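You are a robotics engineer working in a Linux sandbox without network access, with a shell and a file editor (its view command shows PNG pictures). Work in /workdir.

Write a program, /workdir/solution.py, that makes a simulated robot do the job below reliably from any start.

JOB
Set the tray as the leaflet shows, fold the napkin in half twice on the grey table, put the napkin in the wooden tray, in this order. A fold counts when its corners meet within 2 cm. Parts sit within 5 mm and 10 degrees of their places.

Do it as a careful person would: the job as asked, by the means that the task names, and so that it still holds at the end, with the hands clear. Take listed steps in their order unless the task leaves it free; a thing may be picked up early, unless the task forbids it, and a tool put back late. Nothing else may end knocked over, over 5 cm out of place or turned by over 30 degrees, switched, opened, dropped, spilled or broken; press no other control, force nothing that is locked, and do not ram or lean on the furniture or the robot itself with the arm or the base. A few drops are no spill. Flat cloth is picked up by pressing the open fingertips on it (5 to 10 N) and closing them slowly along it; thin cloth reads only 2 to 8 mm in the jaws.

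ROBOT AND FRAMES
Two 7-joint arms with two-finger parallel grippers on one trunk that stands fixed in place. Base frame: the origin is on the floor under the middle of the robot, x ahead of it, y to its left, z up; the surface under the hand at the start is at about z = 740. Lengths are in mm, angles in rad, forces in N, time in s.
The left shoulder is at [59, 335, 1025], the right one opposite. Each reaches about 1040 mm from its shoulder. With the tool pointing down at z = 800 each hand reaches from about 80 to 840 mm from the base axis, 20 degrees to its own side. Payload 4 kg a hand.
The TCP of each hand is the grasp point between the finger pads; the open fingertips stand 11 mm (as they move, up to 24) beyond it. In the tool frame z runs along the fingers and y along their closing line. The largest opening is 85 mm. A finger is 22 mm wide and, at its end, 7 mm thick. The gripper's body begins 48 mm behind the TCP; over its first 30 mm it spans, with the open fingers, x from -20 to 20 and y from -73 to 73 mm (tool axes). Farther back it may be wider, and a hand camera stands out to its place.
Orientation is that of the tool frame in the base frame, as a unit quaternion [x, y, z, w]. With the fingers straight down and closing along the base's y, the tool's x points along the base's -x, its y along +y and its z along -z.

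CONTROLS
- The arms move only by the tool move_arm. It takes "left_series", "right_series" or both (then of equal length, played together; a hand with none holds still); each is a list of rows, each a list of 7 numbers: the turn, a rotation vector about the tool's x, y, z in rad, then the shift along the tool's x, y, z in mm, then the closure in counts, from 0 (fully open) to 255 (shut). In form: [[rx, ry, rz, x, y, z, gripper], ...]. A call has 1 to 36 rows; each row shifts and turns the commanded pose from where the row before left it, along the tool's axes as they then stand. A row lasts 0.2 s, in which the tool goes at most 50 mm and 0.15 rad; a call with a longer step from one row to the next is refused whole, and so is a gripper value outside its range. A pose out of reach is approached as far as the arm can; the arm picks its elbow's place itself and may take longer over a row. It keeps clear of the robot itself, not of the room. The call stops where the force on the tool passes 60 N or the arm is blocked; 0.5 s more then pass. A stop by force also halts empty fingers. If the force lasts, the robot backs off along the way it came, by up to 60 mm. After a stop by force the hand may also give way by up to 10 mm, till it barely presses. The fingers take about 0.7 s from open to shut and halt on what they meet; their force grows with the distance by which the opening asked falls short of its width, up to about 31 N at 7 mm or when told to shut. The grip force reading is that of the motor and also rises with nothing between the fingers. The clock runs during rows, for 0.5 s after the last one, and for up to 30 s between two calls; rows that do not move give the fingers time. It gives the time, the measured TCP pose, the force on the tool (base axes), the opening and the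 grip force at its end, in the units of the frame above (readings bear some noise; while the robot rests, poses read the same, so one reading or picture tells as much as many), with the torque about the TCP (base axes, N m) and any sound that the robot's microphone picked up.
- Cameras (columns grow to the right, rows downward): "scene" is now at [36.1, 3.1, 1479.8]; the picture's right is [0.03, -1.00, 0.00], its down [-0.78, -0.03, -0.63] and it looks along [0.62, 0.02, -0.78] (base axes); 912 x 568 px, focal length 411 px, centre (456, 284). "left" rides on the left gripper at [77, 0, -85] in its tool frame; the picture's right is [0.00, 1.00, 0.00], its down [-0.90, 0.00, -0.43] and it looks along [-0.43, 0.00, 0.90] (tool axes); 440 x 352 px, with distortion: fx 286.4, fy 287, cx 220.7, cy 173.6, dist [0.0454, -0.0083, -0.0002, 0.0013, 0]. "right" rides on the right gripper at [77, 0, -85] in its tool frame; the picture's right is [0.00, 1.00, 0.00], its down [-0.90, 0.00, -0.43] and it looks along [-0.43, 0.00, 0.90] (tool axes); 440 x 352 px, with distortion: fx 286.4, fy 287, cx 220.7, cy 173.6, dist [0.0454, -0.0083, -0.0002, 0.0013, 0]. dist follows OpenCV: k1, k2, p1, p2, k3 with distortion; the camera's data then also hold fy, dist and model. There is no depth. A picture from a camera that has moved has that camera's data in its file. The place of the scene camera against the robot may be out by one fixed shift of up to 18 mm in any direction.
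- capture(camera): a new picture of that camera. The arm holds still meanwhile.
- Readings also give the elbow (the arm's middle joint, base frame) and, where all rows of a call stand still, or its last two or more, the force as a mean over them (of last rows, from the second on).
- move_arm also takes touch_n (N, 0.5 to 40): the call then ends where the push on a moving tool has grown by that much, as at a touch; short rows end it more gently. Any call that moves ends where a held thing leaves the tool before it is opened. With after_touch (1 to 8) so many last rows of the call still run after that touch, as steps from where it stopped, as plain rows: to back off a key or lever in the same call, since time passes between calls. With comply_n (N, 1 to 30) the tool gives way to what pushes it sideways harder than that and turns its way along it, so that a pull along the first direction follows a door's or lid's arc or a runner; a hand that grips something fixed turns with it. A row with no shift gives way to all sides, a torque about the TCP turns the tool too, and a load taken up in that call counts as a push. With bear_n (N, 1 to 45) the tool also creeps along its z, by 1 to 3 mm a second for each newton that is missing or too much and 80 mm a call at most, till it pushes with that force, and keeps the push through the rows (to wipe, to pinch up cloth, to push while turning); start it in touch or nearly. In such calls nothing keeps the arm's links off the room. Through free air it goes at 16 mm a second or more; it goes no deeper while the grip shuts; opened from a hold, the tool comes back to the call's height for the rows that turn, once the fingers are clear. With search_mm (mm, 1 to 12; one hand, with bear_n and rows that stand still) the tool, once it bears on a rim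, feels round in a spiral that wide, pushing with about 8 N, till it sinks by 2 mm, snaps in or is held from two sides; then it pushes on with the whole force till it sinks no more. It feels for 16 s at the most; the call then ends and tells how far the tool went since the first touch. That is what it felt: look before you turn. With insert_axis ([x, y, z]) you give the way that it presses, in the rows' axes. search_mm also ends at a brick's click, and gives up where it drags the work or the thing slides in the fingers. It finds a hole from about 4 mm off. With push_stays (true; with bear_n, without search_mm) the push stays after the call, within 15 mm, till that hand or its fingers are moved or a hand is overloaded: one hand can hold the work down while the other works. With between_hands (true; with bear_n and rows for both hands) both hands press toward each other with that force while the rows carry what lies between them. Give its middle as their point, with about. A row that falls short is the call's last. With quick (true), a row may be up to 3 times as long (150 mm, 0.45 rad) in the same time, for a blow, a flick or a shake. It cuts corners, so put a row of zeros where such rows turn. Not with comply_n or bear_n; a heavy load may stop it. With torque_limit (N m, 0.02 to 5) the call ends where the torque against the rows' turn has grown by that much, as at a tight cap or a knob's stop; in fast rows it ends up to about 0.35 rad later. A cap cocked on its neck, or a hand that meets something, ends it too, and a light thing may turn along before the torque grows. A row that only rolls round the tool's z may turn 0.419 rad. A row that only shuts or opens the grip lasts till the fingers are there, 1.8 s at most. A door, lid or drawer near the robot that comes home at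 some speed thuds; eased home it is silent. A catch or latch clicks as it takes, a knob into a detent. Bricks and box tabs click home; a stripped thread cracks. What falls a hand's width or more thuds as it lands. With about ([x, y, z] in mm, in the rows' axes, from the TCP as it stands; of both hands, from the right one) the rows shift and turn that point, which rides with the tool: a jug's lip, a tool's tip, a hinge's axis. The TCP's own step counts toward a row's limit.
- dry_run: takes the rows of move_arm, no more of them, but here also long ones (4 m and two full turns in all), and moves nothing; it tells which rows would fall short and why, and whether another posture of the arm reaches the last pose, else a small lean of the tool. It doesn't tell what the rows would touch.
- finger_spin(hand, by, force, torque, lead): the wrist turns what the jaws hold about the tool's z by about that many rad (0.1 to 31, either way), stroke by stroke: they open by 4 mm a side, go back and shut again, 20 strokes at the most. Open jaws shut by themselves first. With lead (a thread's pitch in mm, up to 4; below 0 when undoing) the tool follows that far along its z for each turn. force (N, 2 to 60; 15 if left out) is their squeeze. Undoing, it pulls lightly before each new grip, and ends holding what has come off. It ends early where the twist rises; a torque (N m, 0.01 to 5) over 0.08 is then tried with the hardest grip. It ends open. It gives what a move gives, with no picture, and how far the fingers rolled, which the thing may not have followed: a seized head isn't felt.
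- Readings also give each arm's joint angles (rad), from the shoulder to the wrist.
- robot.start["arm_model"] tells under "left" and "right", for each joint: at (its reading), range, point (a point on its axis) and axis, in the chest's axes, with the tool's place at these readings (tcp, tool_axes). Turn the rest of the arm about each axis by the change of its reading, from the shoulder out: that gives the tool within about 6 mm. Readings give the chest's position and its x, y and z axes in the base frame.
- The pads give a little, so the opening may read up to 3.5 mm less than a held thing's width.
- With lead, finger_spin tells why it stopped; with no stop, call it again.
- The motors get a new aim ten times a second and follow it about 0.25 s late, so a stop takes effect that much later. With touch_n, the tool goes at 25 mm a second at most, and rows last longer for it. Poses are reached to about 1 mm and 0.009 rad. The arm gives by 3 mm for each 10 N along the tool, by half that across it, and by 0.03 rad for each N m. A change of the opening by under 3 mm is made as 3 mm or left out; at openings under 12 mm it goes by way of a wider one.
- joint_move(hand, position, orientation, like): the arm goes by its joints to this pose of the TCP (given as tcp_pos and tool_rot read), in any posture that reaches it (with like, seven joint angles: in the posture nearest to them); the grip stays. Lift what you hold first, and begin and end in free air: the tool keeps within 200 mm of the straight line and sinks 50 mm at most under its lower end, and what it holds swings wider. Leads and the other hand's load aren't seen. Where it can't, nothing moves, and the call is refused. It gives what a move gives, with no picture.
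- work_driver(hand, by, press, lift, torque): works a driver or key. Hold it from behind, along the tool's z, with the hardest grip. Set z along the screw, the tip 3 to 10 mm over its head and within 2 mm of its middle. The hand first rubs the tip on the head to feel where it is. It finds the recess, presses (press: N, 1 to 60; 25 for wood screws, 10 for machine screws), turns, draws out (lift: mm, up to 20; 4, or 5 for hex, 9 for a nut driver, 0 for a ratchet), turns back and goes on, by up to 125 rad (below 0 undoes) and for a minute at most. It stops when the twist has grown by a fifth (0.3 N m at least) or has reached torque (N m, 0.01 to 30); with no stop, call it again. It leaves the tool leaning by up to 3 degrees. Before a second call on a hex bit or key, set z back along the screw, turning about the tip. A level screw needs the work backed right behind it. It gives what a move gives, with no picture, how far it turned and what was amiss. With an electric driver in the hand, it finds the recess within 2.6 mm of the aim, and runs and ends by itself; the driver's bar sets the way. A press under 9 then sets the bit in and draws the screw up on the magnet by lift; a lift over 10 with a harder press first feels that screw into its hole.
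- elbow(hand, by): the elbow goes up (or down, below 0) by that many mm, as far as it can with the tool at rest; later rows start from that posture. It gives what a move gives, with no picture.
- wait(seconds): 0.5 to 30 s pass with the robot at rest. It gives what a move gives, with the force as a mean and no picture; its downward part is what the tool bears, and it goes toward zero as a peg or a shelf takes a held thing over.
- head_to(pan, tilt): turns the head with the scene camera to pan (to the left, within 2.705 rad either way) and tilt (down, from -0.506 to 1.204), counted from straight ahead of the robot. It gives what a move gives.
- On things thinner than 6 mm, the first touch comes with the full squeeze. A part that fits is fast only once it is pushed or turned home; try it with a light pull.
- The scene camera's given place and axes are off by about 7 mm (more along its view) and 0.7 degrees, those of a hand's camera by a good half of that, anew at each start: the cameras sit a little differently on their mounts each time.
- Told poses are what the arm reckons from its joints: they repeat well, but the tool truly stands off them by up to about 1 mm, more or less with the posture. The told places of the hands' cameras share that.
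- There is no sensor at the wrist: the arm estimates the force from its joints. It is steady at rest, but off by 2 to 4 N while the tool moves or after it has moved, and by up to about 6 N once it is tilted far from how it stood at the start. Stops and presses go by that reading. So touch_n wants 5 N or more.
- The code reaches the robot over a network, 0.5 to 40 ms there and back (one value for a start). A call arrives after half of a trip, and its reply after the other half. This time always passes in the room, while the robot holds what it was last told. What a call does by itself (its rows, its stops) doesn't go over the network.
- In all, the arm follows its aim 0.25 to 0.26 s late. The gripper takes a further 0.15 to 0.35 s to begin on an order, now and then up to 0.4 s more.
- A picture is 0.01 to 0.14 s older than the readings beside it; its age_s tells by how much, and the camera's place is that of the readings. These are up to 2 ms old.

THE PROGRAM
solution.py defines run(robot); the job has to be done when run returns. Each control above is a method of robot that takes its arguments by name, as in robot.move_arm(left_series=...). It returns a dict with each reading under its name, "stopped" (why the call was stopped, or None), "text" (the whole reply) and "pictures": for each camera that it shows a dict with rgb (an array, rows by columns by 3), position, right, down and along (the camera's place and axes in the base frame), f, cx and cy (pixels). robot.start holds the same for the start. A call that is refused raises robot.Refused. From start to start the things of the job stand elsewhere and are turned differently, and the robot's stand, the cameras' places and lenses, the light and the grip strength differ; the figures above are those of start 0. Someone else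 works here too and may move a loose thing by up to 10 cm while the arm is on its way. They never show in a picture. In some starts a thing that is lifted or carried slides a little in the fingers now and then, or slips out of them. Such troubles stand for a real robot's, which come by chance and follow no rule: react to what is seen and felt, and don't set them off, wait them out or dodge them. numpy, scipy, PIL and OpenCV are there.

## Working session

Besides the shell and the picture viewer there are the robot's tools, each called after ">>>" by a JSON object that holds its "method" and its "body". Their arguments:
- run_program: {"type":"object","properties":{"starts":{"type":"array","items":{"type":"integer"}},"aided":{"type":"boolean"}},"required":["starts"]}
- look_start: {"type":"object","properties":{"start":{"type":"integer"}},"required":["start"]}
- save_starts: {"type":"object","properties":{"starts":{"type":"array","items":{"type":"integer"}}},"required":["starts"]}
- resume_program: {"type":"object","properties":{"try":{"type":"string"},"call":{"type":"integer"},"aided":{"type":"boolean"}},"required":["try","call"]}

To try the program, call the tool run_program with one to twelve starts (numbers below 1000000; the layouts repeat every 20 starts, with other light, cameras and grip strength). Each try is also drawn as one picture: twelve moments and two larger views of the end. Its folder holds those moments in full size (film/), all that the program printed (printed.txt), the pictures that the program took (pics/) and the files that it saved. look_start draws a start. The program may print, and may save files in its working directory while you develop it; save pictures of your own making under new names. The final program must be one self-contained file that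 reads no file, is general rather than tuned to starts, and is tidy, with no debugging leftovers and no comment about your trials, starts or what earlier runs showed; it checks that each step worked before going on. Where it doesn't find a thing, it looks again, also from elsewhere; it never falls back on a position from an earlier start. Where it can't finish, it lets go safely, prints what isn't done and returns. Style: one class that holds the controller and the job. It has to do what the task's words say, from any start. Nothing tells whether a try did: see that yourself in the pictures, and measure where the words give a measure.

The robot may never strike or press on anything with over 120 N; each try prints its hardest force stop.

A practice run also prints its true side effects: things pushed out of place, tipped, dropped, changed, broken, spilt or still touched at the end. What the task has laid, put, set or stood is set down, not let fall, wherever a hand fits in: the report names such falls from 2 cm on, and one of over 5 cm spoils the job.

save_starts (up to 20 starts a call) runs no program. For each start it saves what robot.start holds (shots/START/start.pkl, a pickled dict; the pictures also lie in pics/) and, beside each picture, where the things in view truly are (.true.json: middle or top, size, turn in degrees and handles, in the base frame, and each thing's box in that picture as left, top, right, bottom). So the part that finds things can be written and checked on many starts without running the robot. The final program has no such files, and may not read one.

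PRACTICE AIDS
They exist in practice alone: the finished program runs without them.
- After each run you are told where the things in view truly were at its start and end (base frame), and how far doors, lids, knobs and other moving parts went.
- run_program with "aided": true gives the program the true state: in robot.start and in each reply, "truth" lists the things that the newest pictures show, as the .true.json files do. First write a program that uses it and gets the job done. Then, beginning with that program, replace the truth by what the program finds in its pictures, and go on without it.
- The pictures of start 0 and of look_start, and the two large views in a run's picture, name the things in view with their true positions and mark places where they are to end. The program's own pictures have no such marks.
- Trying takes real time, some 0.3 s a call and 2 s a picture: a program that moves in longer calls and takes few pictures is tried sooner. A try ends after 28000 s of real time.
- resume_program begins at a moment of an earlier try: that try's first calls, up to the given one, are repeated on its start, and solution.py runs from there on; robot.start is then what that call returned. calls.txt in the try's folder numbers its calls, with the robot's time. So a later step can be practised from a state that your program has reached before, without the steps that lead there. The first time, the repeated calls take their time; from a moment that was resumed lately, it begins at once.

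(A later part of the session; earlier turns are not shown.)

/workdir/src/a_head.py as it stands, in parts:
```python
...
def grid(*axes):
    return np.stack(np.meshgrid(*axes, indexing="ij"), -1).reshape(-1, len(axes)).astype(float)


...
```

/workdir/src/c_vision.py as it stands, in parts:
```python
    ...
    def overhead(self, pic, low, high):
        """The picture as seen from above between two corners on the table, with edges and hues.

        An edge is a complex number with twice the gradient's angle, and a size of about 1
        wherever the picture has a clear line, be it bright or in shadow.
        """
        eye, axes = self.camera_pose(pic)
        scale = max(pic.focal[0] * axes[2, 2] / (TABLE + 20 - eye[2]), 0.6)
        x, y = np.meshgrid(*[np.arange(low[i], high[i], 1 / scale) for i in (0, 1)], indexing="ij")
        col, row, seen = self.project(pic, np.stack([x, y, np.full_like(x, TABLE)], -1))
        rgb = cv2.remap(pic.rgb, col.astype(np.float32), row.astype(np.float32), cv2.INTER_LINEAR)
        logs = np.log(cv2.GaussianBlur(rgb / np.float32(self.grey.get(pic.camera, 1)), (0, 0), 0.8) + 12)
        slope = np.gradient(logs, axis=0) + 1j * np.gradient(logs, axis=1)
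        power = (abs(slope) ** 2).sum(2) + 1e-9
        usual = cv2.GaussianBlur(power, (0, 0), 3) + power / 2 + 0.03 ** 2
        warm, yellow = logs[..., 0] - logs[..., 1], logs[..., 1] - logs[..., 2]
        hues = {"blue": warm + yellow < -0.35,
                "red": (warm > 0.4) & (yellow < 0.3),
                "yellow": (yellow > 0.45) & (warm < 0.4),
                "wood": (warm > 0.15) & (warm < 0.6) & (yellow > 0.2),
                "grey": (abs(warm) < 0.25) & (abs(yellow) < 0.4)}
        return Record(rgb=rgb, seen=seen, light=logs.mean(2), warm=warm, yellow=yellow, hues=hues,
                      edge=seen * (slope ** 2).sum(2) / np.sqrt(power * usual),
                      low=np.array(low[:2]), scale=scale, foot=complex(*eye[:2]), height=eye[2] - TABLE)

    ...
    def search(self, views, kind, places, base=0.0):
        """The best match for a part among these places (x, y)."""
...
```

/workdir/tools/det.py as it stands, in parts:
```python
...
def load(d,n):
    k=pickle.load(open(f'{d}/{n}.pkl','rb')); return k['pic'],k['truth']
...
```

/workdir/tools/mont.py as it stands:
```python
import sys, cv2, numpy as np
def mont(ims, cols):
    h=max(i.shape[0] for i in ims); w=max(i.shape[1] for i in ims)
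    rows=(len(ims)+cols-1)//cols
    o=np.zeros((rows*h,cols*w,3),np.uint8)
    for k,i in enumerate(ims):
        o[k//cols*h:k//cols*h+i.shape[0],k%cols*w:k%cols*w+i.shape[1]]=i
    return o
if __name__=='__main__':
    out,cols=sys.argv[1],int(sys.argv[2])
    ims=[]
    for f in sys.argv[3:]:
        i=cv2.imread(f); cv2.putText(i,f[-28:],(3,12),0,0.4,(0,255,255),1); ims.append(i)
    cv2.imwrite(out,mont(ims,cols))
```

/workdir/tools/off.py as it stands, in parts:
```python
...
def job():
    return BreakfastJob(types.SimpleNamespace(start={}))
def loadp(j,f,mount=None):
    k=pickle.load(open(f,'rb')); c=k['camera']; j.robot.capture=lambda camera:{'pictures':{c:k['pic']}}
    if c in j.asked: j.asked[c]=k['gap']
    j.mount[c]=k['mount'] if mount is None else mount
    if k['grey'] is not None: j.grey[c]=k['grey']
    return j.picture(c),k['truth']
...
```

```bash
cd /workdir && cat src/d_tray.py src/z_tail.py
```

```text
    # ------------------------------------------------------------------ finding the tray

    def on_tray(self, x, y, height=RECESS_FLOOR):
        along = toward(self.tray.yaw)
        return self.tray.at + np.multiply.outer(x, along) + np.multiply.outer(y, left_of(along)) \
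            + np.multiply.outer(height, Z)

    def off_tray(self, places):
        """How far these places lie outside the tray's outline; negative inside."""
        local = (places[..., :2] - self.tray.at[:2]) @ [1, 1j] * np.exp(-1j * self.tray.yaw)
        return np.maximum(abs(local.real) - 190, abs(local.imag) - 115)

    def recess_edges(self, pic, reach):
        """For each recess point that shows: the nearest rim in the picture, its normal and a weight."""
        x, y, height, normal = RECESSES.T[..., None]
        steps = np.arange(-reach, reach + 0.1, 0.25)
        col, row, seen = self.project(pic, self.on_tray(x + steps * np.cos(normal), y + steps * np.sin(normal), height))
        logs = cv2.GaussianBlur(np.log(pic.rgb / np.float32(self.grey[pic.camera]) + 7), (0, 0), 0.7)
        red, green, blue = (map_coordinates(logs[..., i], [row, col], order=1) for i in range(3))
        rise = 4 * np.gradient(red + green, axis=1) / 2
        index, each = rise.argmax(1), np.arange(len(rise))
        wood = ((red - green > 0.12) & (red - green < 0.75) & (green - blue > 0.1)).all(1)
        good = seen.all(1) & wood & (index > 0) & (index < len(steps) - 1) & (rise[each, index] > 0.04)
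        ends = [np.hstack(self.project(pic, self.on_tray(x - s * np.sin(normal), y + s * np.cos(normal), height))[:2])
                for s in (-1, 1)]
        across = (ends[1] - ends[0]) @ [[0, 1], [-1, 0]]
        across *= (np.minimum(rise[each, index] / 0.12, 1) / np.linalg.norm(across, axis=1))[:, None]
        return good, np.c_[col[each, index], row[each, index]][good], across[good]

    def fit_tray(self, pics, calibrate=False):
        """Fits the tray's pose, and on demand the camera's mount, to the rims of the recesses."""
        camera = pics[0].camera
        first = np.r_[self.tray.at[:2], self.tray.yaw]
        leeway = np.array([10, 10, 0.03, 4, 4, 4, 0.005, 0.005, 0.005])

        def misfit(values, edges):
            self.tray.at, self.tray.yaw = np.r_[values[:2], TABLE], values[2]
            if calibrate:
                self.mount[camera] = values[3:].copy()
            points = self.on_tray(*RECESSES.T[:3])
            gaps = [((np.transpose(self.project(pic, points[good])[:2]) - pixels) * across).sum(1)
                    for pic, (good, pixels, across) in zip(pics, edges)]
            drift = np.r_[values[:3] - first, values[3:]] / leeway[:len(values)]
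            return np.concatenate(gaps + [np.repeat(drift / 2, 12 if calibrate else 1)])

        values = np.r_[first, self.mount[camera]] if calibrate else first
        for reach in (8, 6, 4, 3, 2) if calibrate else (4, 3, 2):
            edges = [self.recess_edges(pic, reach) for pic in pics]
            values = least_squares(misfit, values, args=(edges,), loss="soft_l1", f_scale=0.5,
                                   x_scale=leeway[:len(values)]).x
            gaps = misfit(values, edges)
        return (abs(gaps) < 1).sum()

    def spot_tray(self):
        """Finds the table's edge and the tray roughly with the head's camera."""
        for pan in (0.0, -0.3, 0.3):
            self.now = self.robot.head_to(pan=pan, tilt=0.95)
            pic = self.picture("scene")
            self.front = self.front_edge([self.overhead(pic, (140, -400), (540, 400))])
            self.learn_grey([pic], (self.front + 20, -350), (self.front + 130, 400))
            view = self.overhead(pic, (self.front, -650), (self.front + 650, 450))
            poses = grid(self.front + np.arange(130, 480, 6), np.arange(-400, 200, 6), np.arange(0, 2 * np.pi, 0.05))
            wood = cv2.blur(np.float32(view.hues["wood"]), (100, 100))
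            poses = poses[self.sample(view, wood, poses[:, :2] @ [1, 1j]) > 0.7]
            self.tray = self.best_match([view], "tray", poses, step=2)
            if self.tray.score > 0.15:
                return
        raise RuntimeError("the tray was not found")

    def close_in_on_tray(self, spread):
        """Finds the tray, and which way round it lies, in the right hand's picture of all of it."""
        pic = self.look("right", self.tray.at, 400, lean=0.44)
        view = self.overhead(pic, self.tray.at - 250 - spread, self.tray.at + 250 + spread)
        shifts, turns = np.arange(-spread, spread, 3), np.arange(-spread, spread, 6) / 400
        poses = np.r_[self.tray.at[:2], self.tray.yaw] + grid(shifts, shifts, np.r_[turns, turns + np.pi])
        tray = self.best_match([view], "tray", poses)
        if tray.score < 0.15:
            raise RuntimeError("the tray was not found from close by")
        self.tray = tray

    def calibrate_on_tray(self):
        """Measures the tray, and how the right camera sits on its hand, from several sides."""
        self.close_in_on_tray(45)
        pics = [self.look("right", self.on_tray(x, y, INSERT_TOP), distance, yaw, lean)
                for x, y, distance, yaw, lean in ((100, -50, 210, 0, 0.2), (150, 0, 230, 1.4, 0.2),
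                                                  (100, 0, 230, 2.8, 0), (50, 0, 230, -1.4, 0.2),
                                                  (100, 50, 210, 0, 0.2))]
        if self.fit_tray(pics, calibrate=True) < 200:
            raise RuntimeError("the tray's recesses could not be measured")

    # ------------------------------------------------------------------ finding the parts

    def survey(self):
        """Views of the table's front part, each place from more than one side."""
        stations = ((250, -380), (80, -380), (80, -230), (80, -80), (80, 70), (80, 220), (250, 130), (250, -20))
        pics = [self.look("right", np.array([self.front + x, y, TABLE]), 330) for x, y in stations]
        self.learn_grey(pics, (self.front + 30, -350), (self.front + 150, 200))
        return [self.overhead(pic, (self.front - 70, -560), (self.front + 480, 450)) for pic in pics]

    @staticmethod
    def discs(things):
        """Rows of x, y, radius and top for these things as obstacles."""
        return np.array([[*(thing.at + x * toward(thing.yaw))[:2], radius, thing.at[2] + SHAPES[thing.kind].height]
                         for thing in things for x, radius in SHAPES[thing.kind].discs]).reshape(-1, 4)

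    def vacant(self, places, others):
        """Those of the places (x, y) that none of the other things stands on."""
        discs = self.discs(others)
        return places[(apart(places[:, None], discs) > discs[:, 2] + 5).all(1)]

    def table_places(self):
        places = grid(self.front + np.arange(-4, 400, 2), np.arange(-480, 380, 2))
        return places[self.off_tray(places) > 5]

    def find_parts(self):
        """Finds every loose part and the egg holder; tells salt from pepper by the lighter body."""
        views = []
        for _ in range(2):
            views += self.survey()
            self.parts = []
            for kind, count in PART_COUNTS.items():
                for _ in range(count):
                    part = self.search(views, kind, self.vacant(self.table_places(), self.parts))
                    if part.score > GOOD_MATCH[kind]:
                        self.parts.append(part)
            if len(self.parts) == sum(PART_COUNTS.values()):
                break
        else:
            raise RuntimeError("not all parts of the tray were found")
        self.front = self.front_edge(views)
        turns = np.arange(0, 2 * np.pi, 0.04)
        poses = [np.c_[egg.at[0] + 37 * np.cos(turns), egg.at[1] + 37 * np.sin(turns), turns]
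                 for egg in self.of_kind("egg")]
        holder = self.best_match(views, "holder", np.vstack(poses))
        if holder.score > 0.2:
            self.holder = holder
            for egg in self.of_kind("egg"):
                egg.at[2] += HOLDER_SEAT * (apart(egg.at, holder.at) < 45)
        for shaker in self.of_kind("shaker"):
            pic = self.look("right", shaker.at + 25 * Z, 250, lean=-0.2)
            views.append(self.overhead(pic, shaker.at - 90, shaker.at + 90))
        self.parts.sort(key=lambda part: self.body_light(views, part) if part.kind == "shaker" else 0)

    def of_kind(self, kind):
        return [part for part in self.parts if part.kind == kind]

    def body_light(self, views, shaker):
        """Brightness of a shaker's body against the table round it, in the views from the side."""
        lights, weights = [], []
        for view in views:
            pose = np.array([[*shaker.at[:2], np.angle(view.foot - complex(*shaker.at[:2]))]])
            body = self.cast(view, grid([14], [-4, 0, 4], [20, 26, 32], [0]), pose, 0)[0]
            table = self.cast(view, circles((34, 0)), pose, 0)[0]
            table = table[self.sample(view, view.seen, table)]
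            if self.sample(view, view.seen, body).all():
                lights.append(np.median(self.sample(view, view.light, body))
                              - np.percentile(self.sample(view, view.light, table), 60))
                weights.append((abs(view.foot - complex(*shaker.at[:2])) / view.height) ** 3)
        return np.average(lights, weights=weights)

    def sight(self, part, radius):
        """Looks for the part in the right camera's picture within radius of its place."""
        view = self.overhead(self.picture("right"), part.at - radius - 90, part.at + radius + 90)
        shifts = np.arange(-radius, radius + 1, 1.5)
        others = [other for other in self.parts if other is not part and apart(other.at, part.at) > 15]
        places = self.vacant(part.at[:2] + grid(shifts, shifts), others)
        return self.search([view], part.kind, places, part.at[2] - TABLE)

    def seek(self, part):
        """Looks again for a part that is not where it was: first round there, then everywhere."""
        others = [other for other in self.parts if other is not part]
        for everywhere in (False, True):
            places = self.vacant(self.table_places(), others)
            if everywhere:
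                views = self.survey()
            else:
                places = places[apart(places, part.at) < 140]
                views = [self.overhead(self.look("right", part.at, 330, yaw, lean), part.at - 230, part.at + 230)
                         for yaw, lean in ((-0.7, 0.44), (0.7, 0.1))]
            found = self.search(views, part.kind, places)
            if found.score > GOOD_MATCH[part.kind]:
                part.at, part.yaw = found.at, found.yaw
                return
        raise RuntimeError(f"the {part.kind} is lost")

    # ------------------------------------------------------------------ setting the tray

    @staticmethod
    def clearance(position, axes, opening, discs):
        """Room between the hand at this pose and the obstacles."""
        tip, gap = fingertip(opening), opening / 2
        half = np.vstack([grid([-11, 0, 11], [gap, gap + 7], [tip]),
                          grid([-11, 0, 11], [gap, gap + 12], [tip - 12, tip - 25, tip - 38]),
                          grid([-16, 0, 16], [gap + 15, gap + 30], [tip - 46]),
                          grid([-20, 20], [0, 25, 50, 70], [-48]),
                          grid([-55, 67, 100], [0, 18], [-78])])
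        points = position + np.vstack([half, half * [1, -1, 1]]) @ axes.T
        room = np.maximum(apart(points[:, None], discs) - discs[:, 2], points[:, 2:] - discs[:, 3])
        return room.min(initial=50)

    @staticmethod
    def grasp_pose(kind, at, yaw, axes):
        """The TCP's place for holding a part that stands at this pose."""
        shape = SHAPES[kind]
        point = at + getattr(shape, "offset", 0) * toward(yaw) + (shape.tips + 8 + 7 * abs(axes[2, 0])) * Z
        return point - (fingertip(shape.width) - 8) * axes[:, 2]

    def plan_grasp(self, part, goal, goal_yaw):
        """Tool axes for taking the part and for setting it down, with room round the fingers.

        Both lean alike about the closing line, so that the part arrives upright.
        """
        others = [other for other in self.parts if other is not part]
        around = self.discs(others + [self.holder] * (self.holder is not None and part.kind != "egg"))
        rim = self.on_tray(*box(0, 0, 364, 214, TRAY_RIM, 14, 0).T[:3])
        around = np.vstack([around, np.c_[rim[:, :2], np.full(len(rim), 9), rim[:, 2]]])
        width = SHAPES[part.kind].width

        def cost(at, yaw, axes, opening):
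            position = self.grasp_pose(part.kind, at, yaw, axes)
            twist = abs(wrap(tool_angles(axes)[0] - heading(at - SHOULDER["right"])))
            if twist > 2.85 or not all(NEAREST < self.stretch("right", position + rise * Z, axes) < FARTHEST
                                       for rise in (0, 110)):
                return np.inf
            room = self.clearance(position, axes, opening, around[apart(around, at) > 12])
            return twist + 0.5 * max(0, 10 - room) + 3 * max(0, 3 - room)

        plans = []
        for lean in np.arange(-0.3, 0.51, 0.05):
            if part.kind == "spoon":
                choices = [([part.yaw + turn], [goal_yaw + turn]) for turn in (0, np.pi)]
            else:
                choices = [(np.arange(0, 2 * np.pi, 0.15),) * 2]
            for takes, sets in choices:
                take = min((cost(part.at, part.yaw, tool(yaw, lean), width + 18), yaw) for yaw in takes)
                put = min((cost(goal, goal_yaw, tool(yaw, lean), width + 8), yaw) for yaw in sets)
                plans.append((take[0] + put[0] + 10 * abs(lean), take[1], put[1], lean))
        total, take, put, lean = min(plans)
        return (tool(take, lean), tool(put, lean)) if total < np.inf else None

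    def holds(self, part):
        return abs(self.opening("right") - SHAPES[part.kind].width + 1.5) < 5

    def aim_at(self, part, place):
        """Brings the open hand over the part and makes sure of its pose. Gives the grasp's plan."""
        for _ in range(5):
            plan = self.plan_grasp(part, *place())
            if plan is None:
                return None
            self.travel("right", self.grasp_pose(part.kind, part.at, part.yaw, plan[0]) + 105 * Z, plan[0])
            found = self.sight(part, 20)
            if found.score < GOOD_MATCH[part.kind]:
                self.seek(part)
                continue
            moved, turned = apart(found.at, part.at), wrap(found.yaw - part.yaw)
            part.at, part.yaw = found.at, found.yaw
            if moved < 8 and abs(turned) < 0.15:
                return Rotation.from_rotvec(turned * Z).as_matrix() @ plan[0], plan[1]
        raise RuntimeError(f"the {part.kind} could not be seen clearly")

    def take(self, part, axes):
        """Takes the part up. Gives how far the TCP is off the planned grip, or None after a miss."""
        width = SHAPES[part.kind].width
        position = self.grasp_pose(part.kind, part.at, part.yaw, axes)
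        self.go("right", (position + 45 * Z, axes, width + 18), (None, None, None, 2))
        if not self.go("right", (position, axes), step=5, touch_n=8):
            self.go("right", (None, None, width + 4), (None, None, 0))
            if self.holds(part):
                self.held = part
                slack = (self.pose("right")[0] - position) @ axes * [1, 0, 1]
                self.go("right", (position + 15 * Z,), (position + 95 * Z,), step=15)
                return slack
        self.grip("right", width + 18)
        self.go("right", (position + 105 * Z,), (None, None, OPEN))
        return None

    def put(self, part, place, axes, slack):
        """Carries the held part to the pose that place() gives and sets it down there.

        Where the part comes to bear too high, it may be on a rim: the hand then feels for the
        recess a little to each side.
        """
        def seat():
            at, yaw = place()
            turned = Rotation.from_rotvec((yaw - planned_yaw) * Z).as_matrix() @ axes
            return self.grasp_pose(part.kind, at, yaw, turned) + turned @ slack, turned

        planned_yaw = place()[1]
        if self.holds(part):
            self.go("right", (seat()[0] + 95 * Z, axes), step=35)
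        if self.holds(part):
            self.fit_tray([self.picture("right")])
            position, axes_there = seat()
            self.go("right", (position + 25 * Z, axes_there), (None, None, None, 2))
            ahead = flat(axes_there[:, 0])
            for shift in (0 * ahead, -ahead, ahead, left_of(ahead), -left_of(ahead), 0 * ahead):
                if not self.holds(part):
                    break
                aim = position + 2.5 * shift
                self.go("right", (aim + 12 * Z, axes_there), (None, None, None, 2))
                self.go("right", (aim - 0.5 * Z, axes_there, None, 7), touch_n=6)
                if self.pose("right")[0][2] < position[2] + 2.5:
                    break
        if self.holds(part):
            part.at, part.yaw = place()
        else:
            part.at = flat(self.pose("right")[0]) + TABLE * Z
        self.release()

    def release(self):
        """Lets go of the held part and draws the hand straight up."""
        position = self.pose("right")[0]
        self.go("right", (None, None, SHAPES[self.held.kind].width + 8), (None, None, None, 2))
        self.held = None
        self.go("right", (position + 20 * Z, None, None, 3), (position + 105 * Z,), (None, None, OPEN))

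    def sits(self, part, at, yaw):
        """Whether the picture shows the part at this pose."""
        found = self.sight(part, 1.5 if part.kind == "egg" else 12)
        if found.score < GOOD_MATCH[part.kind]:
            return False
        if part.kind == "egg":
            return apart(found.at, at) < 8
        part.at, part.yaw = found.at, found.yaw
        return apart(found.at, at) < 4 and (part.kind != "spoon" or abs(wrap(found.yaw - yaw)) < 0.12)

    def set_part(self, part, name, place):
        """Brings the part to the pose that place() gives, and checks that it sits there.

        What one grasp cannot bring there is first laid in the compartment, turned half the way.
        """
        def halfway():
            return self.on_tray(*COMPARTMENT, TRAY_FLOOR), half_yaw

        for _ in range(6):
            goal, plan = place, self.aim_at(part, place)
            if plan is None:
                half_yaw = part.yaw + wrap(place()[1] - part.yaw) / 2 * (part.kind == "spoon")
                goal, plan = halfway, self.aim_at(part, halfway)
            if plan is None:
                raise RuntimeError(f"the {name} is out of reach")
            slack = self.take(part, plan[0])
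            if slack is not None:
                self.put(part, goal, plan[1], slack)
                if goal is place and self.sits(part, *place()):
                    return
        raise RuntimeError(f"the {name} could not be set in its place")

    def set_tray(self):
        """The leaflet's steps: pots, lid, cups, eggs, spoons."""
        def recess(xy):
            return lambda: (self.on_tray(*xy), self.tray.yaw + np.pi / 2)

        def atop(bearer, height):
            return lambda: (bearer.at + height * Z, 0.0)

        mustard, = self.of_kind("mustard")
        for part, (name, xy) in zip([mustard] + self.of_kind("shaker"), POT_PLACES.items()):
            self.set_part(part, name, recess(xy))
        self.set_part(self.of_kind("lid")[0], "mustard lid", atop(mustard, LID_SEAT))
        for cup, xy in zip(self.of_kind("cup"), CUP_PLACES):
            self.set_part(cup, "egg cup", recess(xy))
        for egg, cup in zip(self.of_kind("egg"), self.of_kind("cup")):
            self.set_part(egg, "egg", atop(cup, EGG_SEAT))
        for spoon, xy in zip(self.of_kind("spoon"), SPOON_PLACES):
            self.set_part(spoon, "spoon", recess(xy))

    def find_things(self):
        for hand in HANDS:
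            self.park(hand)
        self.spot_tray()
        self.learn_grey([self.look("right", np.array([self.front + 100, -80, TABLE]), 330)],
                        (self.front + 20, -350), (self.front + 150, 200))
        self.calibrate_on_tray()
        self.find_parts()

    def run(self):
        try:
            self.find_things()
            self.set_tray()
        except RuntimeError as trouble:
            print("Not done:", trouble)


def run(robot):
    BreakfastJob(robot).run()
```

```bash
cd /workdir && cat src/dev.py; cat tools/mk2.sh tools/tl.sh tools/off.py; cat runs/033_start173/log.txt | head -60; cat runs/033_start174/log.txt | head -60
```

```text
# ======== dev harness ========
import os, time, pickle, traceback
START=int(os.getcwd().split('start')[-1].split('_')[0]) if 'start' in os.getcwd() else 0
def log(*a):
    with open('log.txt','a') as f: print(*a,file=f)
KN={'egg cup':'cup','boiled egg':'egg','egg spoon':'spoon','salt pot':'shaker','pepper pot':'shaker','mustard pot':'mustard','mustard lid':'lid','breakfast tray':'tray','pulp holder':'holder'}
class Spy:
    def __init__(s,r): s.r=r; s.start=r.start; s.Refused=r.Refused; s.n=0; s.k=0; s.truth=r.start.get('truth') or []; s.job=None; s.inhand=None; s.known={}; s.ey=0
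    def things(s,kind): return [t for t in s.truth if KN.get(t['name'])==kind]
    def near(s,kind,at):
        T=s.things(kind); return min(T,key=lambda t:apart(t['centre'],at)) if T else None
    def __getattr__(s,name):
        def f(**kw):
            try: r=getattr(s.r,name)(**kw)
            except s.r.Refused as e: log('  refused',name,str(e)[:100]); raise
            s.n+=1; s.truth=r.get('truth') or s.truth
            if 'left_elbow' in r: s.ey=max(s.ey,r['left_elbow'][1])
            if name=='capture':
                c=kw['camera']; tag='p%03d'%s.k; s.k+=1; pic=r['pictures'][c]
                pickle.dump(dict(pic=pic,camera=c,truth=r.get('truth'),mount=s.job.mount[c].copy(),grey=s.job.grey.get(c),gap=s.job.asked.get(c),call=s.n),open(tag+'.pkl','wb')); cv2.imwrite(tag+'.png',pic['rgb'][:,:,::-1])
            if r.get('stopped'): log('  [%d] stopped:'%s.n,r['stopped'][11:70],np.round(r['right_tcp_pos']),'w',r['right_gripper_width'],'F',r['right_force'])
            if name=='move_arm' and 'out of reach' in r['text']: log('  [%d] SHORT'%s.n,[l[:140] for l in r['text'].split('\n') if 'reach' in l])
            if 'right_tcp_pos' in r and s.truth: s.watch(r)
            return r
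        return f
    def watch(s,r):
        h=s.job.held; p=np.array(r['right_tcp_pos']); R=Rotation.from_quat(r['right_tool_rot']).as_matrix()
        if h is None: s.inhand=None
        else:
            t=s.near(h.kind,p)
            if t:
                v=np.r_[(np.array(t['centre'])-p)@R,t['tilt']]
                if s.inhand is not None and abs(v-s.inhand).max()>2.5: log('  [%d] SLIDE'%s.n,h.kind,s.inhand.round(),'->',v.round(),'at',t['centre'],'w',r['right_gripper_width'])
                s.inhand=v
        for name in KN:
            T=[np.array(t['centre']) for t in s.truth if t['name']==name]; old=s.known.get(name,[])
            if len(T)<len(old): continue
            for c in T:
                if len(T)==len(old) and min(np.linalg.norm(c-o) for o in old)>2.5 and not (h is not None and KN[name]==h.kind): log('  [%d] MOVED'%s.n,name,[o.tolist() for o in old],'->',c,'tcp',p.round())
            s.known[name]=T
class Dev(BreakfastJob):
    def err(s,f):
        if not hasattr(f,'at'): return 'none'
        t=s.robot.near(f.kind,f.at)
        if t is None: return '%s s%.2f'%(f.kind,f.score)
        e=f.at[:2]-t['centre'][:2]; o='%s s%.2f e(%.1f,%.1f)'%(t['name'].replace('egg ','').replace(' pot',''),f.score,*e)
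        if f.kind in('spoon','tray'): o+=' %.1fd'%np.degrees(wrap(f.yaw-np.radians(t['yaw']+90*(f.kind=='spoon'))))
        return o
    def spot_tray(s): super().spot_tray(); log('spot',s.err(s.tray),'front',s.front)
    def close_in_on_tray(s,*a): super().close_in_on_tray(*a); log('close',s.err(s.tray))
    def fit_tray(s,*a,**k):
        n=super().fit_tray(*a,**k); log('  fit n',n,s.err(s.tray),*([s.mount['right'][:3].round(1),np.degrees(s.mount['right'][3:]).round(2)] if k else [])); return n
    def body_light(s,v,p):
        x=super().body_light(v,p); log('light',s.err(p),round(x,2)); return x
    def find_parts(s):
        try: super().find_parts()
        finally: log('parts',*[s.err(p)+';' for p in s.parts+[s.holder] if p],'front',s.front)
    def sight(s,*a):
        f=super().sight(*a); log('  sight p%d'%(s.robot.k-1),s.err(f)); return f
    def seek(s,p): log('  SEEK',p.kind); super().seek(p); log('  found',s.err(p))
    def plan_grasp(s,*a):
        r=super().plan_grasp(*a); log('  plan',*([tool_angles(r[0])[:2].round(2),tool_angles(r[1])[0].round(2)] if r else ['NONE'])); return r
    def release(s):
        t=s.robot.near(s.held.kind,s.pose('right')[0]); log('  release',t and (t['foot_top_z'],t['tilt']),'w',s.opening('right'),'Fz',s.now['right_force'][2]); super().release()
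    def set_part(s,part,name,place):
        log('[%d]'%s.robot.n,name); super().set_part(part,name,place); t=s.robot.near(part.kind,part.at); T=s.robot.things('tray')
        if t: log('SET',name,'off',(np.array(t['centre'][:2])-place()[0][:2]).round(1),'z',t['foot_top_z'],'tilt',t['tilt'])
def run(robot):
    t=time.time(); spy=Spy(robot); job=spy.job=Dev(spy)
    try: (globals().get('main') or Dev.run)(job)
    except Exception: log('CRASH',traceback.format_exc())
    spy.watch=lambda r:0; log('real',round(time.time()-t),'clock',job.now['clock'],'calls',spy.n)
    if globals().get('AWAY',True):
        try:
            robot.head_to(pan=-2.5,tilt=-0.3)
            for h in HANDS: job.park(h); job.go(h,(np.array([640,SHOULDER[h][1],1400]),tool(0,2.5)),step=45,turn=0.14)
        except Exception: pass
#!/bin/bash
cd /workdir; cat src/[a-z]_*.py > src/final.txt; cat src/final.txt src/dev.py $1 > solution.py; python3 -m py_compile solution.py
#!/bin/bash
for d in /workdir/runs/$1_*; do echo "== ${d##*start} $(grep -c ^SET $d/log.txt) set; $(grep ^real $d/log.txt) $(cat $d/printed.txt | head -3)"; grep -E "${2:-SLIDE|MOVED|SEEK|found|CRASH|Error|SHORT|refused|left the}" $d/log.txt | cut -c1-170; done
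import sys,glob,pickle,types; sys.path.insert(0,'/workdir/tools')
exec(''.join(open(f).read() for f in sorted(glob.glob('/workdir/src/[a-z]_*.py'))))
from mont import mont
def job():
    return BreakfastJob(types.SimpleNamespace(start={}))
def loadp(j,f,mount=None):
    k=pickle.load(open(f,'rb')); c=k['camera']; j.robot.capture=lambda camera:{'pictures':{c:k['pic']}}
    if c in j.asked: j.asked[c]=k['gap']
    j.mount[c]=k['mount'] if mount is None else mount
    if k['grey'] is not None: j.grey[c]=k['grey']
    return j.picture(c),k['truth']
KN={'egg cup':'cup','boiled egg':'egg','egg spoon':'spoon','salt pot':'shaker','pepper pot':'shaker','mustard pot':'mustard','mustard lid':'lid','breakfast tray':'tray','pulp holder':'holder'}
spot breakfast tray s0.61 e(-19.9,6.6) 1.2d front 327.5
close breakfast tray s0.58 e(-3.5,-2.5) 0.6d
  fit n 980 breakfast tray s0.58 e(-0.6,-0.2) 0.4d [-1.7 -3.2 -6.1] [ 0.01 -0.08  0.17]
light salt s0.67 e(-0.2,-0.5) -0.22
light pepper s0.61 e(0.7,0.3) -0.92
parts pepper s0.61 e(0.7,0.3); salt s0.67 e(-0.2,-0.5); cup s0.66 e(-0.2,0.2); cup s0.63 e(0.8,-0.2); mustard s0.41 e(68.4,598.5); mustard lid s0.79 e(0.3,-0.7); spoon s0.79 e(0.4,-0.7) -0.9d; spoon s0.75 e(0.4,-1.2) -1.3d; boiled egg s0.66 e(-0.0,-0.3); boiled egg s0.65 e(-0.6,-1.0); pulp holder s0.84 e(-0.3,-0.1); front 348.0
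[64] mustard pot
  plan [0.75 0.45] 0.0
  sight p26 mustard s0.34 e(76.9,602.9)
  SEEK mustard
  found mustard s0.41 e(31.8,712.7)
  plan NONE
  plan NONE
real 260 clock 145.1 calls 72
spot breakfast tray s0.51 e(-8.2,6.9) 0.2d front 397.5
close breakfast tray s0.68 e(-5.4,0.9) -0.7d
  fit n 980 breakfast tray s0.68 e(-1.5,-0.8) -0.4d [ 1.2 -2.6  2.4] [ 0.11  0.25 -0.22]
light salt s0.54 e(-0.5,0.1) -0.21
light pepper s0.52 e(-0.0,-0.7) -0.76
parts pepper s0.52 e(-0.0,-0.7); salt s0.54 e(-0.5,0.1); cup s0.72 e(-0.5,-0.5); cup s0.65 e(-0.5,-0.7); mustard s0.60 e(-1.9,0.1); mustard lid s0.77 e(-0.4,-1.3); spoon s0.74 e(-0.6,-1.5) -1.5d; spoon s0.73 e(-0.7,-1.0) -1.5d; boiled egg s0.63 e(-1.0,-0.7); boiled egg s0.59 e(-0.0,-2.7); pulp holder s0.86 e(-0.6,-1.0); front 397.5
[48] mustard pot
  plan [0.  0.1] 0.0
  sight p18 mustard s0.66 e(-0.7,-0.3)
  fit n 74 breakfast tray s0.68 e(-1.8,-0.7) -0.3d
  release ([753.0, 787.0], 0) w 34.3 Fz 0.1
  sight p20 mustard s0.36 e(-1.3,1.1)
  plan [0.  0.1] 0.0
  sight p21 mustard s0.36 e(-0.8,1.5)
  SEEK mustard
real 258 clock 150.2 calls 85
```

```bash
cd /workdir && cat tools/mont.py; python3 - <<'E'
import cv2,numpy as np,glob
fs=sorted(glob.glob('runs/033_start173/p0*.png'))
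print(len(fs))
im=[cv2.resize(cv2.imread(f),(330,264)) for f in fs[8:16]+[fs[26]]]
fs2=sorted(glob.glob('runs/033_start174/p0*.png'))
im+=[cv2.resize(cv2.imread(f),(330,264)) for f in fs2[18:21]]
cv2.imwrite('view/a.png',np.vstack([np.hstack(im[i:i+4]) for i in (0,4,8)]))
E
```

```text
import sys, cv2, numpy as np
def mont(ims, cols):
    h=max(i.shape[0] for i in ims); w=max(i.shape[1] for i in ims)
    rows=(len(ims)+cols-1)//cols
    o=np.zeros((rows*h,cols*w,3),np.uint8)
    for k,i in enumerate(ims):
        o[k//cols*h:k//cols*h+i.shape[0],k%cols*w:k%cols*w+i.shape[1]]=i
    return o
if __name__=='__main__':
    out,cols=sys.argv[1],int(sys.argv[2])
    ims=[]
    for f in sys.argv[3:]:
        i=cv2.imread(f); cv2.putText(i,f[-28:],(3,12),0,0.4,(0,255,255),1); ims.append(i)
    cv2.imwrite(out,mont(ims,cols))
29
```

View /workdir/view/a.png

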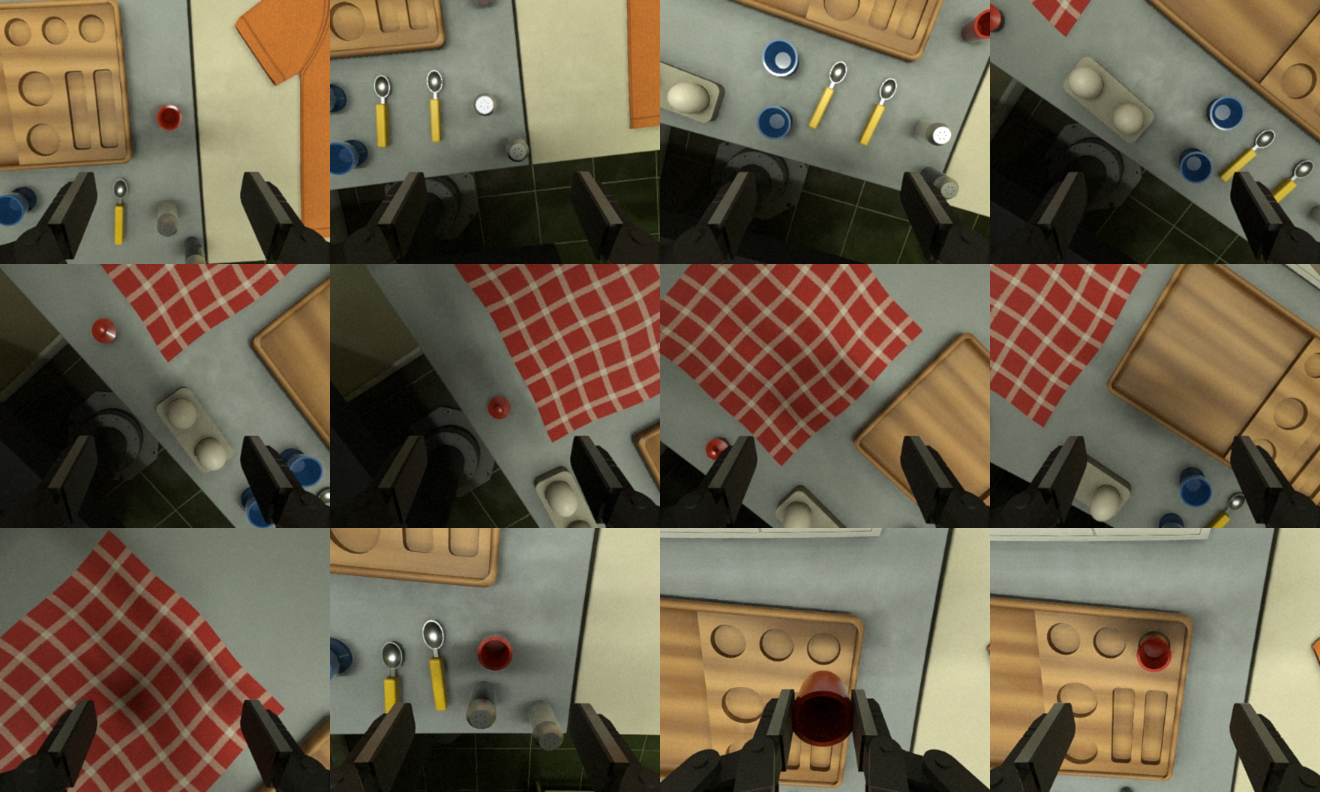

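```bash
cd /workdir && cat > /tmp/t.py <<'E'
exec(open('/workdir/tools/off.py').read())
j=job()
fs=sorted(glob.glob('runs/033_start173/p0*.pkl'))
mount=pickle.load(open(fs[-1],'rb'))['mount']
views=[]
for f in fs[8:16]:
    pic,tr=loadp(j,f,mount); views.append(j.overhead(pic,(280,-560),(830,450)))
m=[t for t in tr if t['name']=='mustard pot']
for f in fs[8:16]:
    tr=pickle.load(open(f,'rb'))['truth']; m+= [t for t in tr if t['name']=='mustard pot']
print(m[0]); c=np.array(m[0]['centre'])
sh=np.arange(-6,6.1,1.5)
print(j.search(views,'mustard',c[:2]+grid(sh,sh)))
for v in views: print(j.search([v],'mustard',c[:2]+grid(sh,sh)))
ims=[]
def crop(v,c):
    i,k=((c[:2]-v.low)*v.scale).astype(int); r=int(45*v.scale)
    a=v.rgb[i-r:i+r,k-r:k+r][:,:,::-1]; e=np.uint8(np.clip(abs(v.edge[i-r:i+r,k-r:k+r])*200,0,255)); h=np.uint8(v.hues['red'][i-r:i+r,k-r:k+r])*255
    return np.vstack([cv2.resize(x,(240,240),interpolation=0) for x in (a,np.dstack([e]*3),np.dstack([h]*3))])
ims+=[crop(views[0],c),crop(views[2],c)]
fs=sorted(glob.glob('runs/033_start174/p0*.pkl'))
for f in fs[18],fs[20]:
    pic,tr=loadp(j,f); c=np.array([t for t in tr if t['name']=='mustard pot'][0]['centre']); v=j.overhead(pic,c-100,c+100); ims.append(crop(v,c))
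cv2.imwrite('view/a.png',np.hstack(ims))
E
python3 /tmp/t.py
```

```text
{'name': 'mustard pot', 'centre': [603.0, -385.0, 757.0], 'size': [35.0, 35.0, 34.0], 'yaw': -42.0, 'tilt': 0, 'foot_top_z': [740.0, 774.0]}
namespace(kind='mustard', at=array([ 598.375     , -385.54166667,  740.        ]), yaw=np.float64(0.0), score=np.float64(0.4269523097395636))
namespace(kind='mustard', at=array([ 598.5       , -385.20833333,  740.        ]), yaw=np.float64(0.0), score=np.float64(0.43066778321535193))
namespace(kind='mustard', score=0.0)
namespace(kind='mustard', at=array([ 598.29166667, -383.75      ,  740.        ]), yaw=np.float64(0.0), score=np.float64(0.3705187266738836))
namespace(kind='mustard', score=0.0)
namespace(kind='mustard', score=0.0)
namespace(kind='mustard', score=0.0)
namespace(kind='mustard', score=0.0)
namespace(kind='mustard', score=0.0)
```

View /workdir/view/a.png

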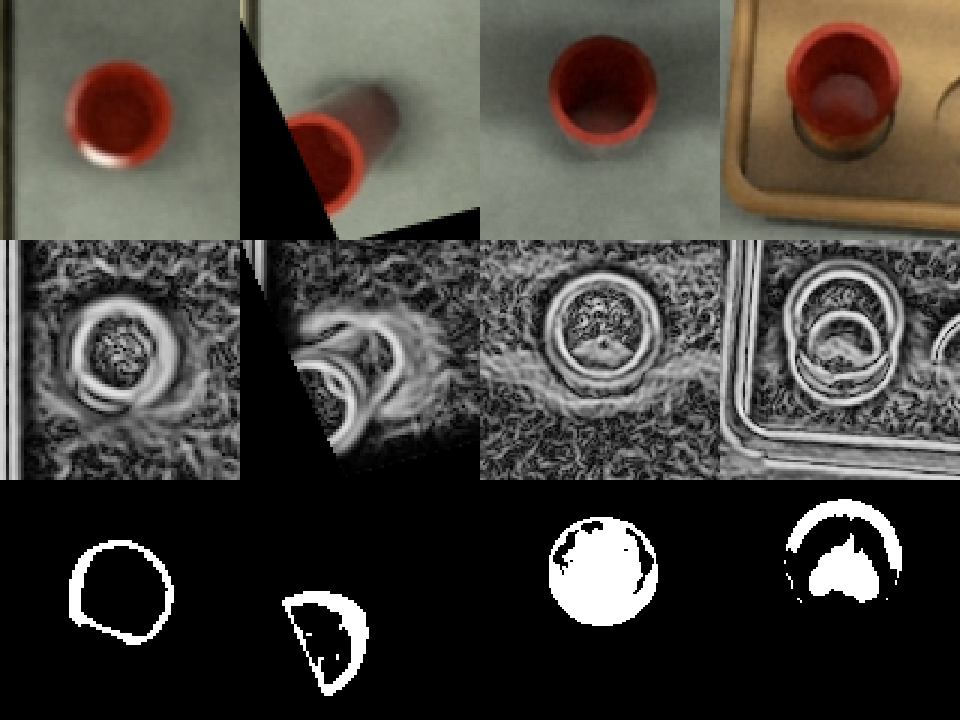

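```bash
cd /workdir && cat >> /tmp/t.py <<'E'
def st(v,c,r=12):
    i,k=((c[:2]-v.low)*v.scale).astype(int); r=int(r*v.scale)
    w,y=v.warm[i-r:i+r,k-r:k+r],v.yellow[i-r:i+r,k-r:k+r]; print('warm',np.percentile(w,[5,25,50,75,95]).round(2),'yellow',np.percentile(y,[5,25,50,75,95]).round(2))
st(views[0],np.array([603,-385.]),9); st(v,c+[5,0,0],9); st(v,c+[-50,30,0])
E
python3 /tmp/t.py | tail -3
sed -i 's/"red": (warm > 0.4) & (yellow < 0.3),/"red": (warm > 0.4) \& (yellow < 0.75 * warm),/' src/c_vision.py; python3 /tmp/t.py | head -4; grep -h "^SET" runs/033_*/log.txt | awk '{print}' | sort -k2,3 | cut -c1-90 | awk 'NR%1==0' | grep -E "egg off|lid|egg spoon" | head -40; grep -h ^light runs/033_*/log.txt | awk '{print $2,$NF}' | tr '\n' ';'
```

```text
warm [1.17 1.2  1.23 1.26 1.31] yellow [0.37 0.43 0.47 0.52 0.6 ]
warm [0.27 0.49 0.87 1.16 1.24] yellow [0.24 0.36 0.46 0.55 0.65]
warm [0.23 0.24 0.24 0.25 0.26] yellow [0.26 0.29 0.3  0.31 0.33]
{'name': 'mustard pot', 'centre': [603.0, -385.0, 757.0], 'size': [35.0, 35.0, 34.0], 'yaw': -42.0, 'tilt': 0, 'foot_top_z': [740.0, 774.0]}
namespace(kind='mustard', at=array([ 599.45833333, -384.79166667,  740.        ]), yaw=np.float64(0.0), score=np.float64(0.5171234098583136))
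namespace(kind='mustard', at=array([ 599.33333333, -384.5       ,  740.        ]), yaw=np.float64(0.0), score=np.float64(0.5124643252557963))
namespace(kind='mustard', score=0.0)
SET egg off [ 0.5 -0. ] z [768.0, 824.0] tilt 0
SET egg off [ 0.5 -1.6] z [763.0, 829.0] tilt 12
SET egg off [-0.1  1.7] z [768.0, 824.0] tilt 0
SET egg off [-0.1 -0.5] z [768.0, 824.0] tilt 0
SET egg off [-0.2 -0.2] z [768.0, 824.0] tilt 0
SET egg off [-0.2 -0.3] z [767.0, 825.0] tilt 2
SET egg off [-0.3 -0.1] z [768.0, 824.0] tilt 0
SET egg off [-0.4  1.4] z [768.0, 824.0] tilt 0
SET egg off [-1.6  0.2] z [767.0, 825.0] tilt 2
SET egg off [-1.8 -0.6] z [764.0, 828.0] tilt 8
SET egg off [-4.5 -1. ] z [764.0, 828.0] tilt 8
SET egg off [0.1 1. ] z [768.0, 824.0] tilt 0
SET egg off [0.1 1.4] z [768.0, 824.0] tilt 0
SET egg off [0.2 0.7] z [768.0, 824.0] tilt 0
SET egg off [0.3 0.1] z [768.0, 824.0] tilt 0
SET egg off [0.5 0.5] z [768.0, 824.0] tilt 1
SET mustard lid off [ 1.2 -0.3] z [779.0, 807.0] tilt 0
SET mustard lid off [-0.   0.6] z [779.0, 807.0] tilt 0
SET mustard lid off [-0.  -0.1] z [779.0, 807.0] tilt 0
SET mustard lid off [-0.3  1.3] z [779.0, 807.0] tilt 0
SET mustard lid off [-0.3 -0.8] z [779.0, 807.0] tilt 0
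SET mustard lid off [-0.7 -0.3] z [779.0, 807.0] tilt 0
SET mustard lid off [1.1 0.6] z [779.0, 807.0] tilt 0
SET mustard lid off [1.3 0.9] z [779.0, 807.0] tilt 0
salt -0.26;pepper -0.88;salt -0.22;pepper -0.82;salt -0.26;pepper -0.78;pepper -0.83;salt -0.25;pepper -0.82;salt -0.24;salt -0.26;pepper -0.8;salt -0.22;pepper -0.92;salt -0.21;pepper -0.76;salt -0.24;pepper -0.87;pepper -0.77;salt -0.25;
```

```bash
cd /workdir && for s in 160 166 169 176; do echo == $s; awk '/^\[[0-9]+\] egg$/{p=1} /^\[[0-9]+\] spoon/{p=0} p' runs/033_start$s/log.txt; grep "SET egg cup" runs/033_start$s/log.txt; done; grep -h "^SET egg off" runs/03[12]_*/log.txt | awk '{printf "%s ",$NF}'
```

```text
== 160
[136] egg
  plan [ 0.6 -0. ] 0.15
  sight p36 boiled egg s0.74 e(0.4,0.2)
  fit n 82 breakfast tray s0.66 e(0.9,0.5) 0.2d
  [148] MOVED egg cup [[703.0, -192.0, 770.0], [777.0, -179.0, 770.0]] -> [ 706. -192.  770.] tcp [ 708. -191.  810.]
  release ([768.0, 825.0], 1) w 41.9 Fz 1.6
  sight p38 boiled egg s0.79 e(1.3,0.1)
SET egg off [-1.6  0.2] z [767.0, 825.0] tilt 2
[151] egg
  plan [0.6 0.2] 0.15
  sight p39 boiled egg s0.63 e(0.4,0.1)
  fit n 31 breakfast tray s0.66 e(0.3,1.7) -0.1d
  release ([769.0, 826.0], 1) w 42.5 Fz 4.2
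  [164] SLIDE egg [-1.  1. 16.  1.] -> [-4.  0. 16.  8.] at [777.0, -178.0, 796.0] w 51.1
  sight p41 boiled egg s0.73 e(1.3,0.1)
SET egg off [-4.5 -1. ] z [764.0, 828.0] tilt 8
SET egg cup off [-1.5 -1.2] z [752.0, 788.0] tilt 0
SET egg cup off [-0.6 -1.7] z [752.0, 788.0] tilt 0
== 166
[153] egg
  plan [ 1.05 -0.  ] 0.6
  sight p40 boiled egg s0.60 e(0.2,-0.1)
  fit n 93 breakfast tray s0.70 e(-0.4,-0.3) -0.2d
  release ([768.0, 824.0], 0) w 41.9 Fz -0.6
  sight p42 boiled egg s0.62 e(1.1,-0.6)
SET egg off [-0.4  1.4] z [768.0, 824.0] tilt 0
[168] egg
  plan [ 1.05 -0.  ] 0.45
  sight p43 boiled egg s0.60 e(0.4,0.2)
  fit n 74 breakfast tray s0.70 e(-0.3,-0.5) -0.2d
  [180] stopped: row 6 (right hand): the force on the tool changed by as muc [649. -27. 818.] w 41.6 F [1.1, 0.3, -0.4]
  [182] stopped: row 6 (right hand): the force on the tool changed by as muc [647. -28. 818.] w 41.6 F [1.0, 0.0, -0.2]
  [184] stopped: row 7 (right hand): the force on the tool changed by as muc [651. -27. 818.] w 41.6 F [2.0, 1.4, -0.3]
  [186] stopped: row 5 (right hand): the force on the tool changed by as muc [648. -26. 818.] w 41.6 F [0.0, 0.8, -0.1]
  [188] stopped: row 7 (right hand): the force on the tool changed by as muc [650. -29. 818.] w 41.6 F [1.5, 0.4, -2.4]
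  [190] stopped: row 7 (right hand): the force on the tool changed by as muc [649. -28. 818.] w 41.6 F [0.5, 0.0, -0.5]
  release ([765.0, 828.0], 8) w 41.6 Fz -0.5
  [191] SLIDE egg [-1. -1. 22.  8.] -> [-1.  1. 22. 12.] at [649.0, -29.0, 796.0] w 51.7
  sight p45 boiled egg s0.76 e(0.8,-0.5)
SET egg off [ 0.5 -1.6] z [763.0, 829.0] tilt 12
SET egg cup off [-1.6 -0. ] z [752.0, 788.0] tilt 0
SET egg cup off [-0.7  1.5] z [752.0, 788.0] tilt 0
== 169
[136] egg
  plan [ 0.45 -0.  ] 0.15
  sight p36 boiled egg s0.62 e(-1.0,-0.2)
  fit n 81 breakfast tray s0.60 e(-0.9,0.4) -0.2d
  release ([768.0, 824.0], 0) w 42.0 Fz 2.2
  sight p38 boiled egg s0.78 e(0.0,0.8)
SET egg off [ 0.5 -0. ] z [768.0, 824.0] tilt 0
[151] egg
  plan [ 0.6 -0. ] 0.15
  sight p39 boiled egg s0.69 e(-0.2,-0.0)
  fit n 81 breakfast tray s0.60 e(-0.7,0.4) -0.2d
  [163] stopped: row 7 (right hand): the force on the tool changed by as muc [ 660. -212.  810.] w 42.4 F [-1.4, -1.0, -0.8]
  release ([769.0, 825.0], 0) w 42.4 Fz -0.8
  [164] SLIDE egg [-0. -1. 13.  0.] -> [-3.  0. 15.  8.] at [658.0, -212.0, 796.0] w 51.2
  sight p41 boiled egg s0.64 e(-0.0,-0.1)
SET egg off [-1.8 -0.6] z [764.0, 828.0] tilt 8
SET egg cup off [-0.8 -0.2] z [752.0, 788.0] tilt 0
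SET egg cup off [-0.1 -0.1] z [752.0, 788.0] tilt 0
== 176
[136] egg
  plan [ 0.75 -0.  ] 0.3
  sight p36 boiled egg s0.64 e(0.3,-1.3)
  fit n 74 breakfast tray s0.73 e(-0.7,-0.6) -0.3d
  release ([768.0, 825.0], 1) w 41.6 Fz 2.1
  sight p38 boiled egg s0.81 e(0.7,-1.0)
SET egg off [0.5 0.5] z [768.0, 824.0] tilt 1
[151] egg
  plan [ 0.9 -0. ] 0.3
  sight p39 boiled egg s0.71 e(0.3,-0.7)
  fit n 74 breakfast tray s0.73 e(-0.5,-0.4) -0.2d
  release ([767.0, 825.0], 2) w 42.4 Fz 1.1
  sight p41 boiled egg s0.75 e(0.7,-0.6)
SET egg off [-0.1  1.7] z [768.0, 824.0] tilt 0
SET egg cup off [-0.3  1.2] z [752.0, 788.0] tilt 0
SET egg cup off [0.3 0.4] z [752.0, 788.0] tilt 0
0 1 2 1 2 1 0 2 2 0 2 8 3 14 8 1 8 0 3 1 0 1 2 10 0 0 0 0 5 2 
```

```bash
cd /workdir && grep -h -B1 "^SET egg cup" runs/033_*/log.txt | grep sight | awk '{printf "%s %s; ",$4,$5}'; echo; grep -h -B1 "^SET mustard pot" runs/033_*/log.txt | grep sight | awk '{printf "%s %s; ",$4,$5}'; python3 - <<'E'
import cv2,numpy as np,pickle
im=[]
for s,ps in ((160,(35,40,41)),(166,(41,44,45))):
    im.append(np.hstack([cv2.imread('runs/033_start%d/p%03d.png'%(s,p)) for p in ps]))
cv2.imwrite('view/a.png',np.vstack(im))
for p in 43,44:
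    print([t for t in pickle.load(open('runs/033_start166/p%03d.pkl'%p,'rb'))['truth'] if 'egg' in t['name'] and 'spoon' not in t['name']])
E
```

```text
s0.55 e(4.6,0.8); s0.57 e(4.5,2.0); s0.62 e(0.9,-0.4); s0.65 e(-0.2,-0.7); s0.64 e(0.2,0.3); s0.63 e(0.2,0.2); s0.63 e(1.4,-0.4); s0.61 e(0.5,-1.4); s0.53 e(0.5,0.0); s0.56 e(2.8,1.6); s0.65 e(0.1,0.5); s0.62 e(0.3,0.1); s0.62 e(0.5,-1.5); s0.61 e(1.1,-1.7); s0.58 e(0.9,-1.0); s0.61 e(-0.3,-0.1); 
s0.64 e(0.3,0.8); s0.45 e(1.3,-0.3); s0.54 e(1.7,0.3); s0.56 e(1.0,0.1); s0.56 e(0.0,-0.6); s0.54 e(0.8,0.3); s0.60 e(0.9,-1.6); s0.49 e(-0.3,-0.9); [{'name': 'egg cup', 'centre': [648.0, -26.0, 770.0], 'size': [48.0, 48.0, 36.0], 'yaw': 98.0, 'tilt': 0, 'foot_top_z': [752.0, 788.0]}, {'name': 'boiled egg', 'centre': [574.0, -30.0, 796.0], 'size': [43.0, 43.0, 56.0], 'yaw': 59.0, 'tilt': 0, 'foot_top_z': [768.0, 824.0]}, {'name': 'egg cup', 'centre': [573.0, -31.0, 770.0], 'size': [48.0, 48.0, 36.0], 'yaw': 147.0, 'tilt': 0, 'foot_top_z': [752.0, 788.0]}, {'name': 'boiled egg', 'centre': [306.0, 34.0, 772.0], 'size': [43.0, 43.0, 56.0], 'yaw': 85.0, 'tilt': 0, 'foot_top_z': [744.0, 800.0]}]
[{'name': 'egg cup', 'centre': [648.0, -26.0, 770.0], 'size': [48.0, 48.0, 36.0], 'yaw': 98.0, 'tilt': 0, 'foot_top_z': [752.0, 788.0]}, {'name': 'boiled egg', 'centre': [574.0, -30.0, 796.0], 'size': [43.0, 43.0, 56.0], 'yaw': 59.0, 'tilt': 0, 'foot_top_z': [768.0, 824.0]}, {'name': 'egg cup', 'centre': [573.0, -31.0, 770.0], 'size': [48.0, 48.0, 36.0], 'yaw': 147.0, 'tilt': 0, 'foot_top_z': [752.0, 788.0]}, {'name': 'boiled egg', 'centre': [647.0, -28.0, 883.0], 'size': [43.0, 43.0, 56.0], 'yaw': 45.0, 'tilt': 8, 'foot_top_z': [852.0, 915.0]}]
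```

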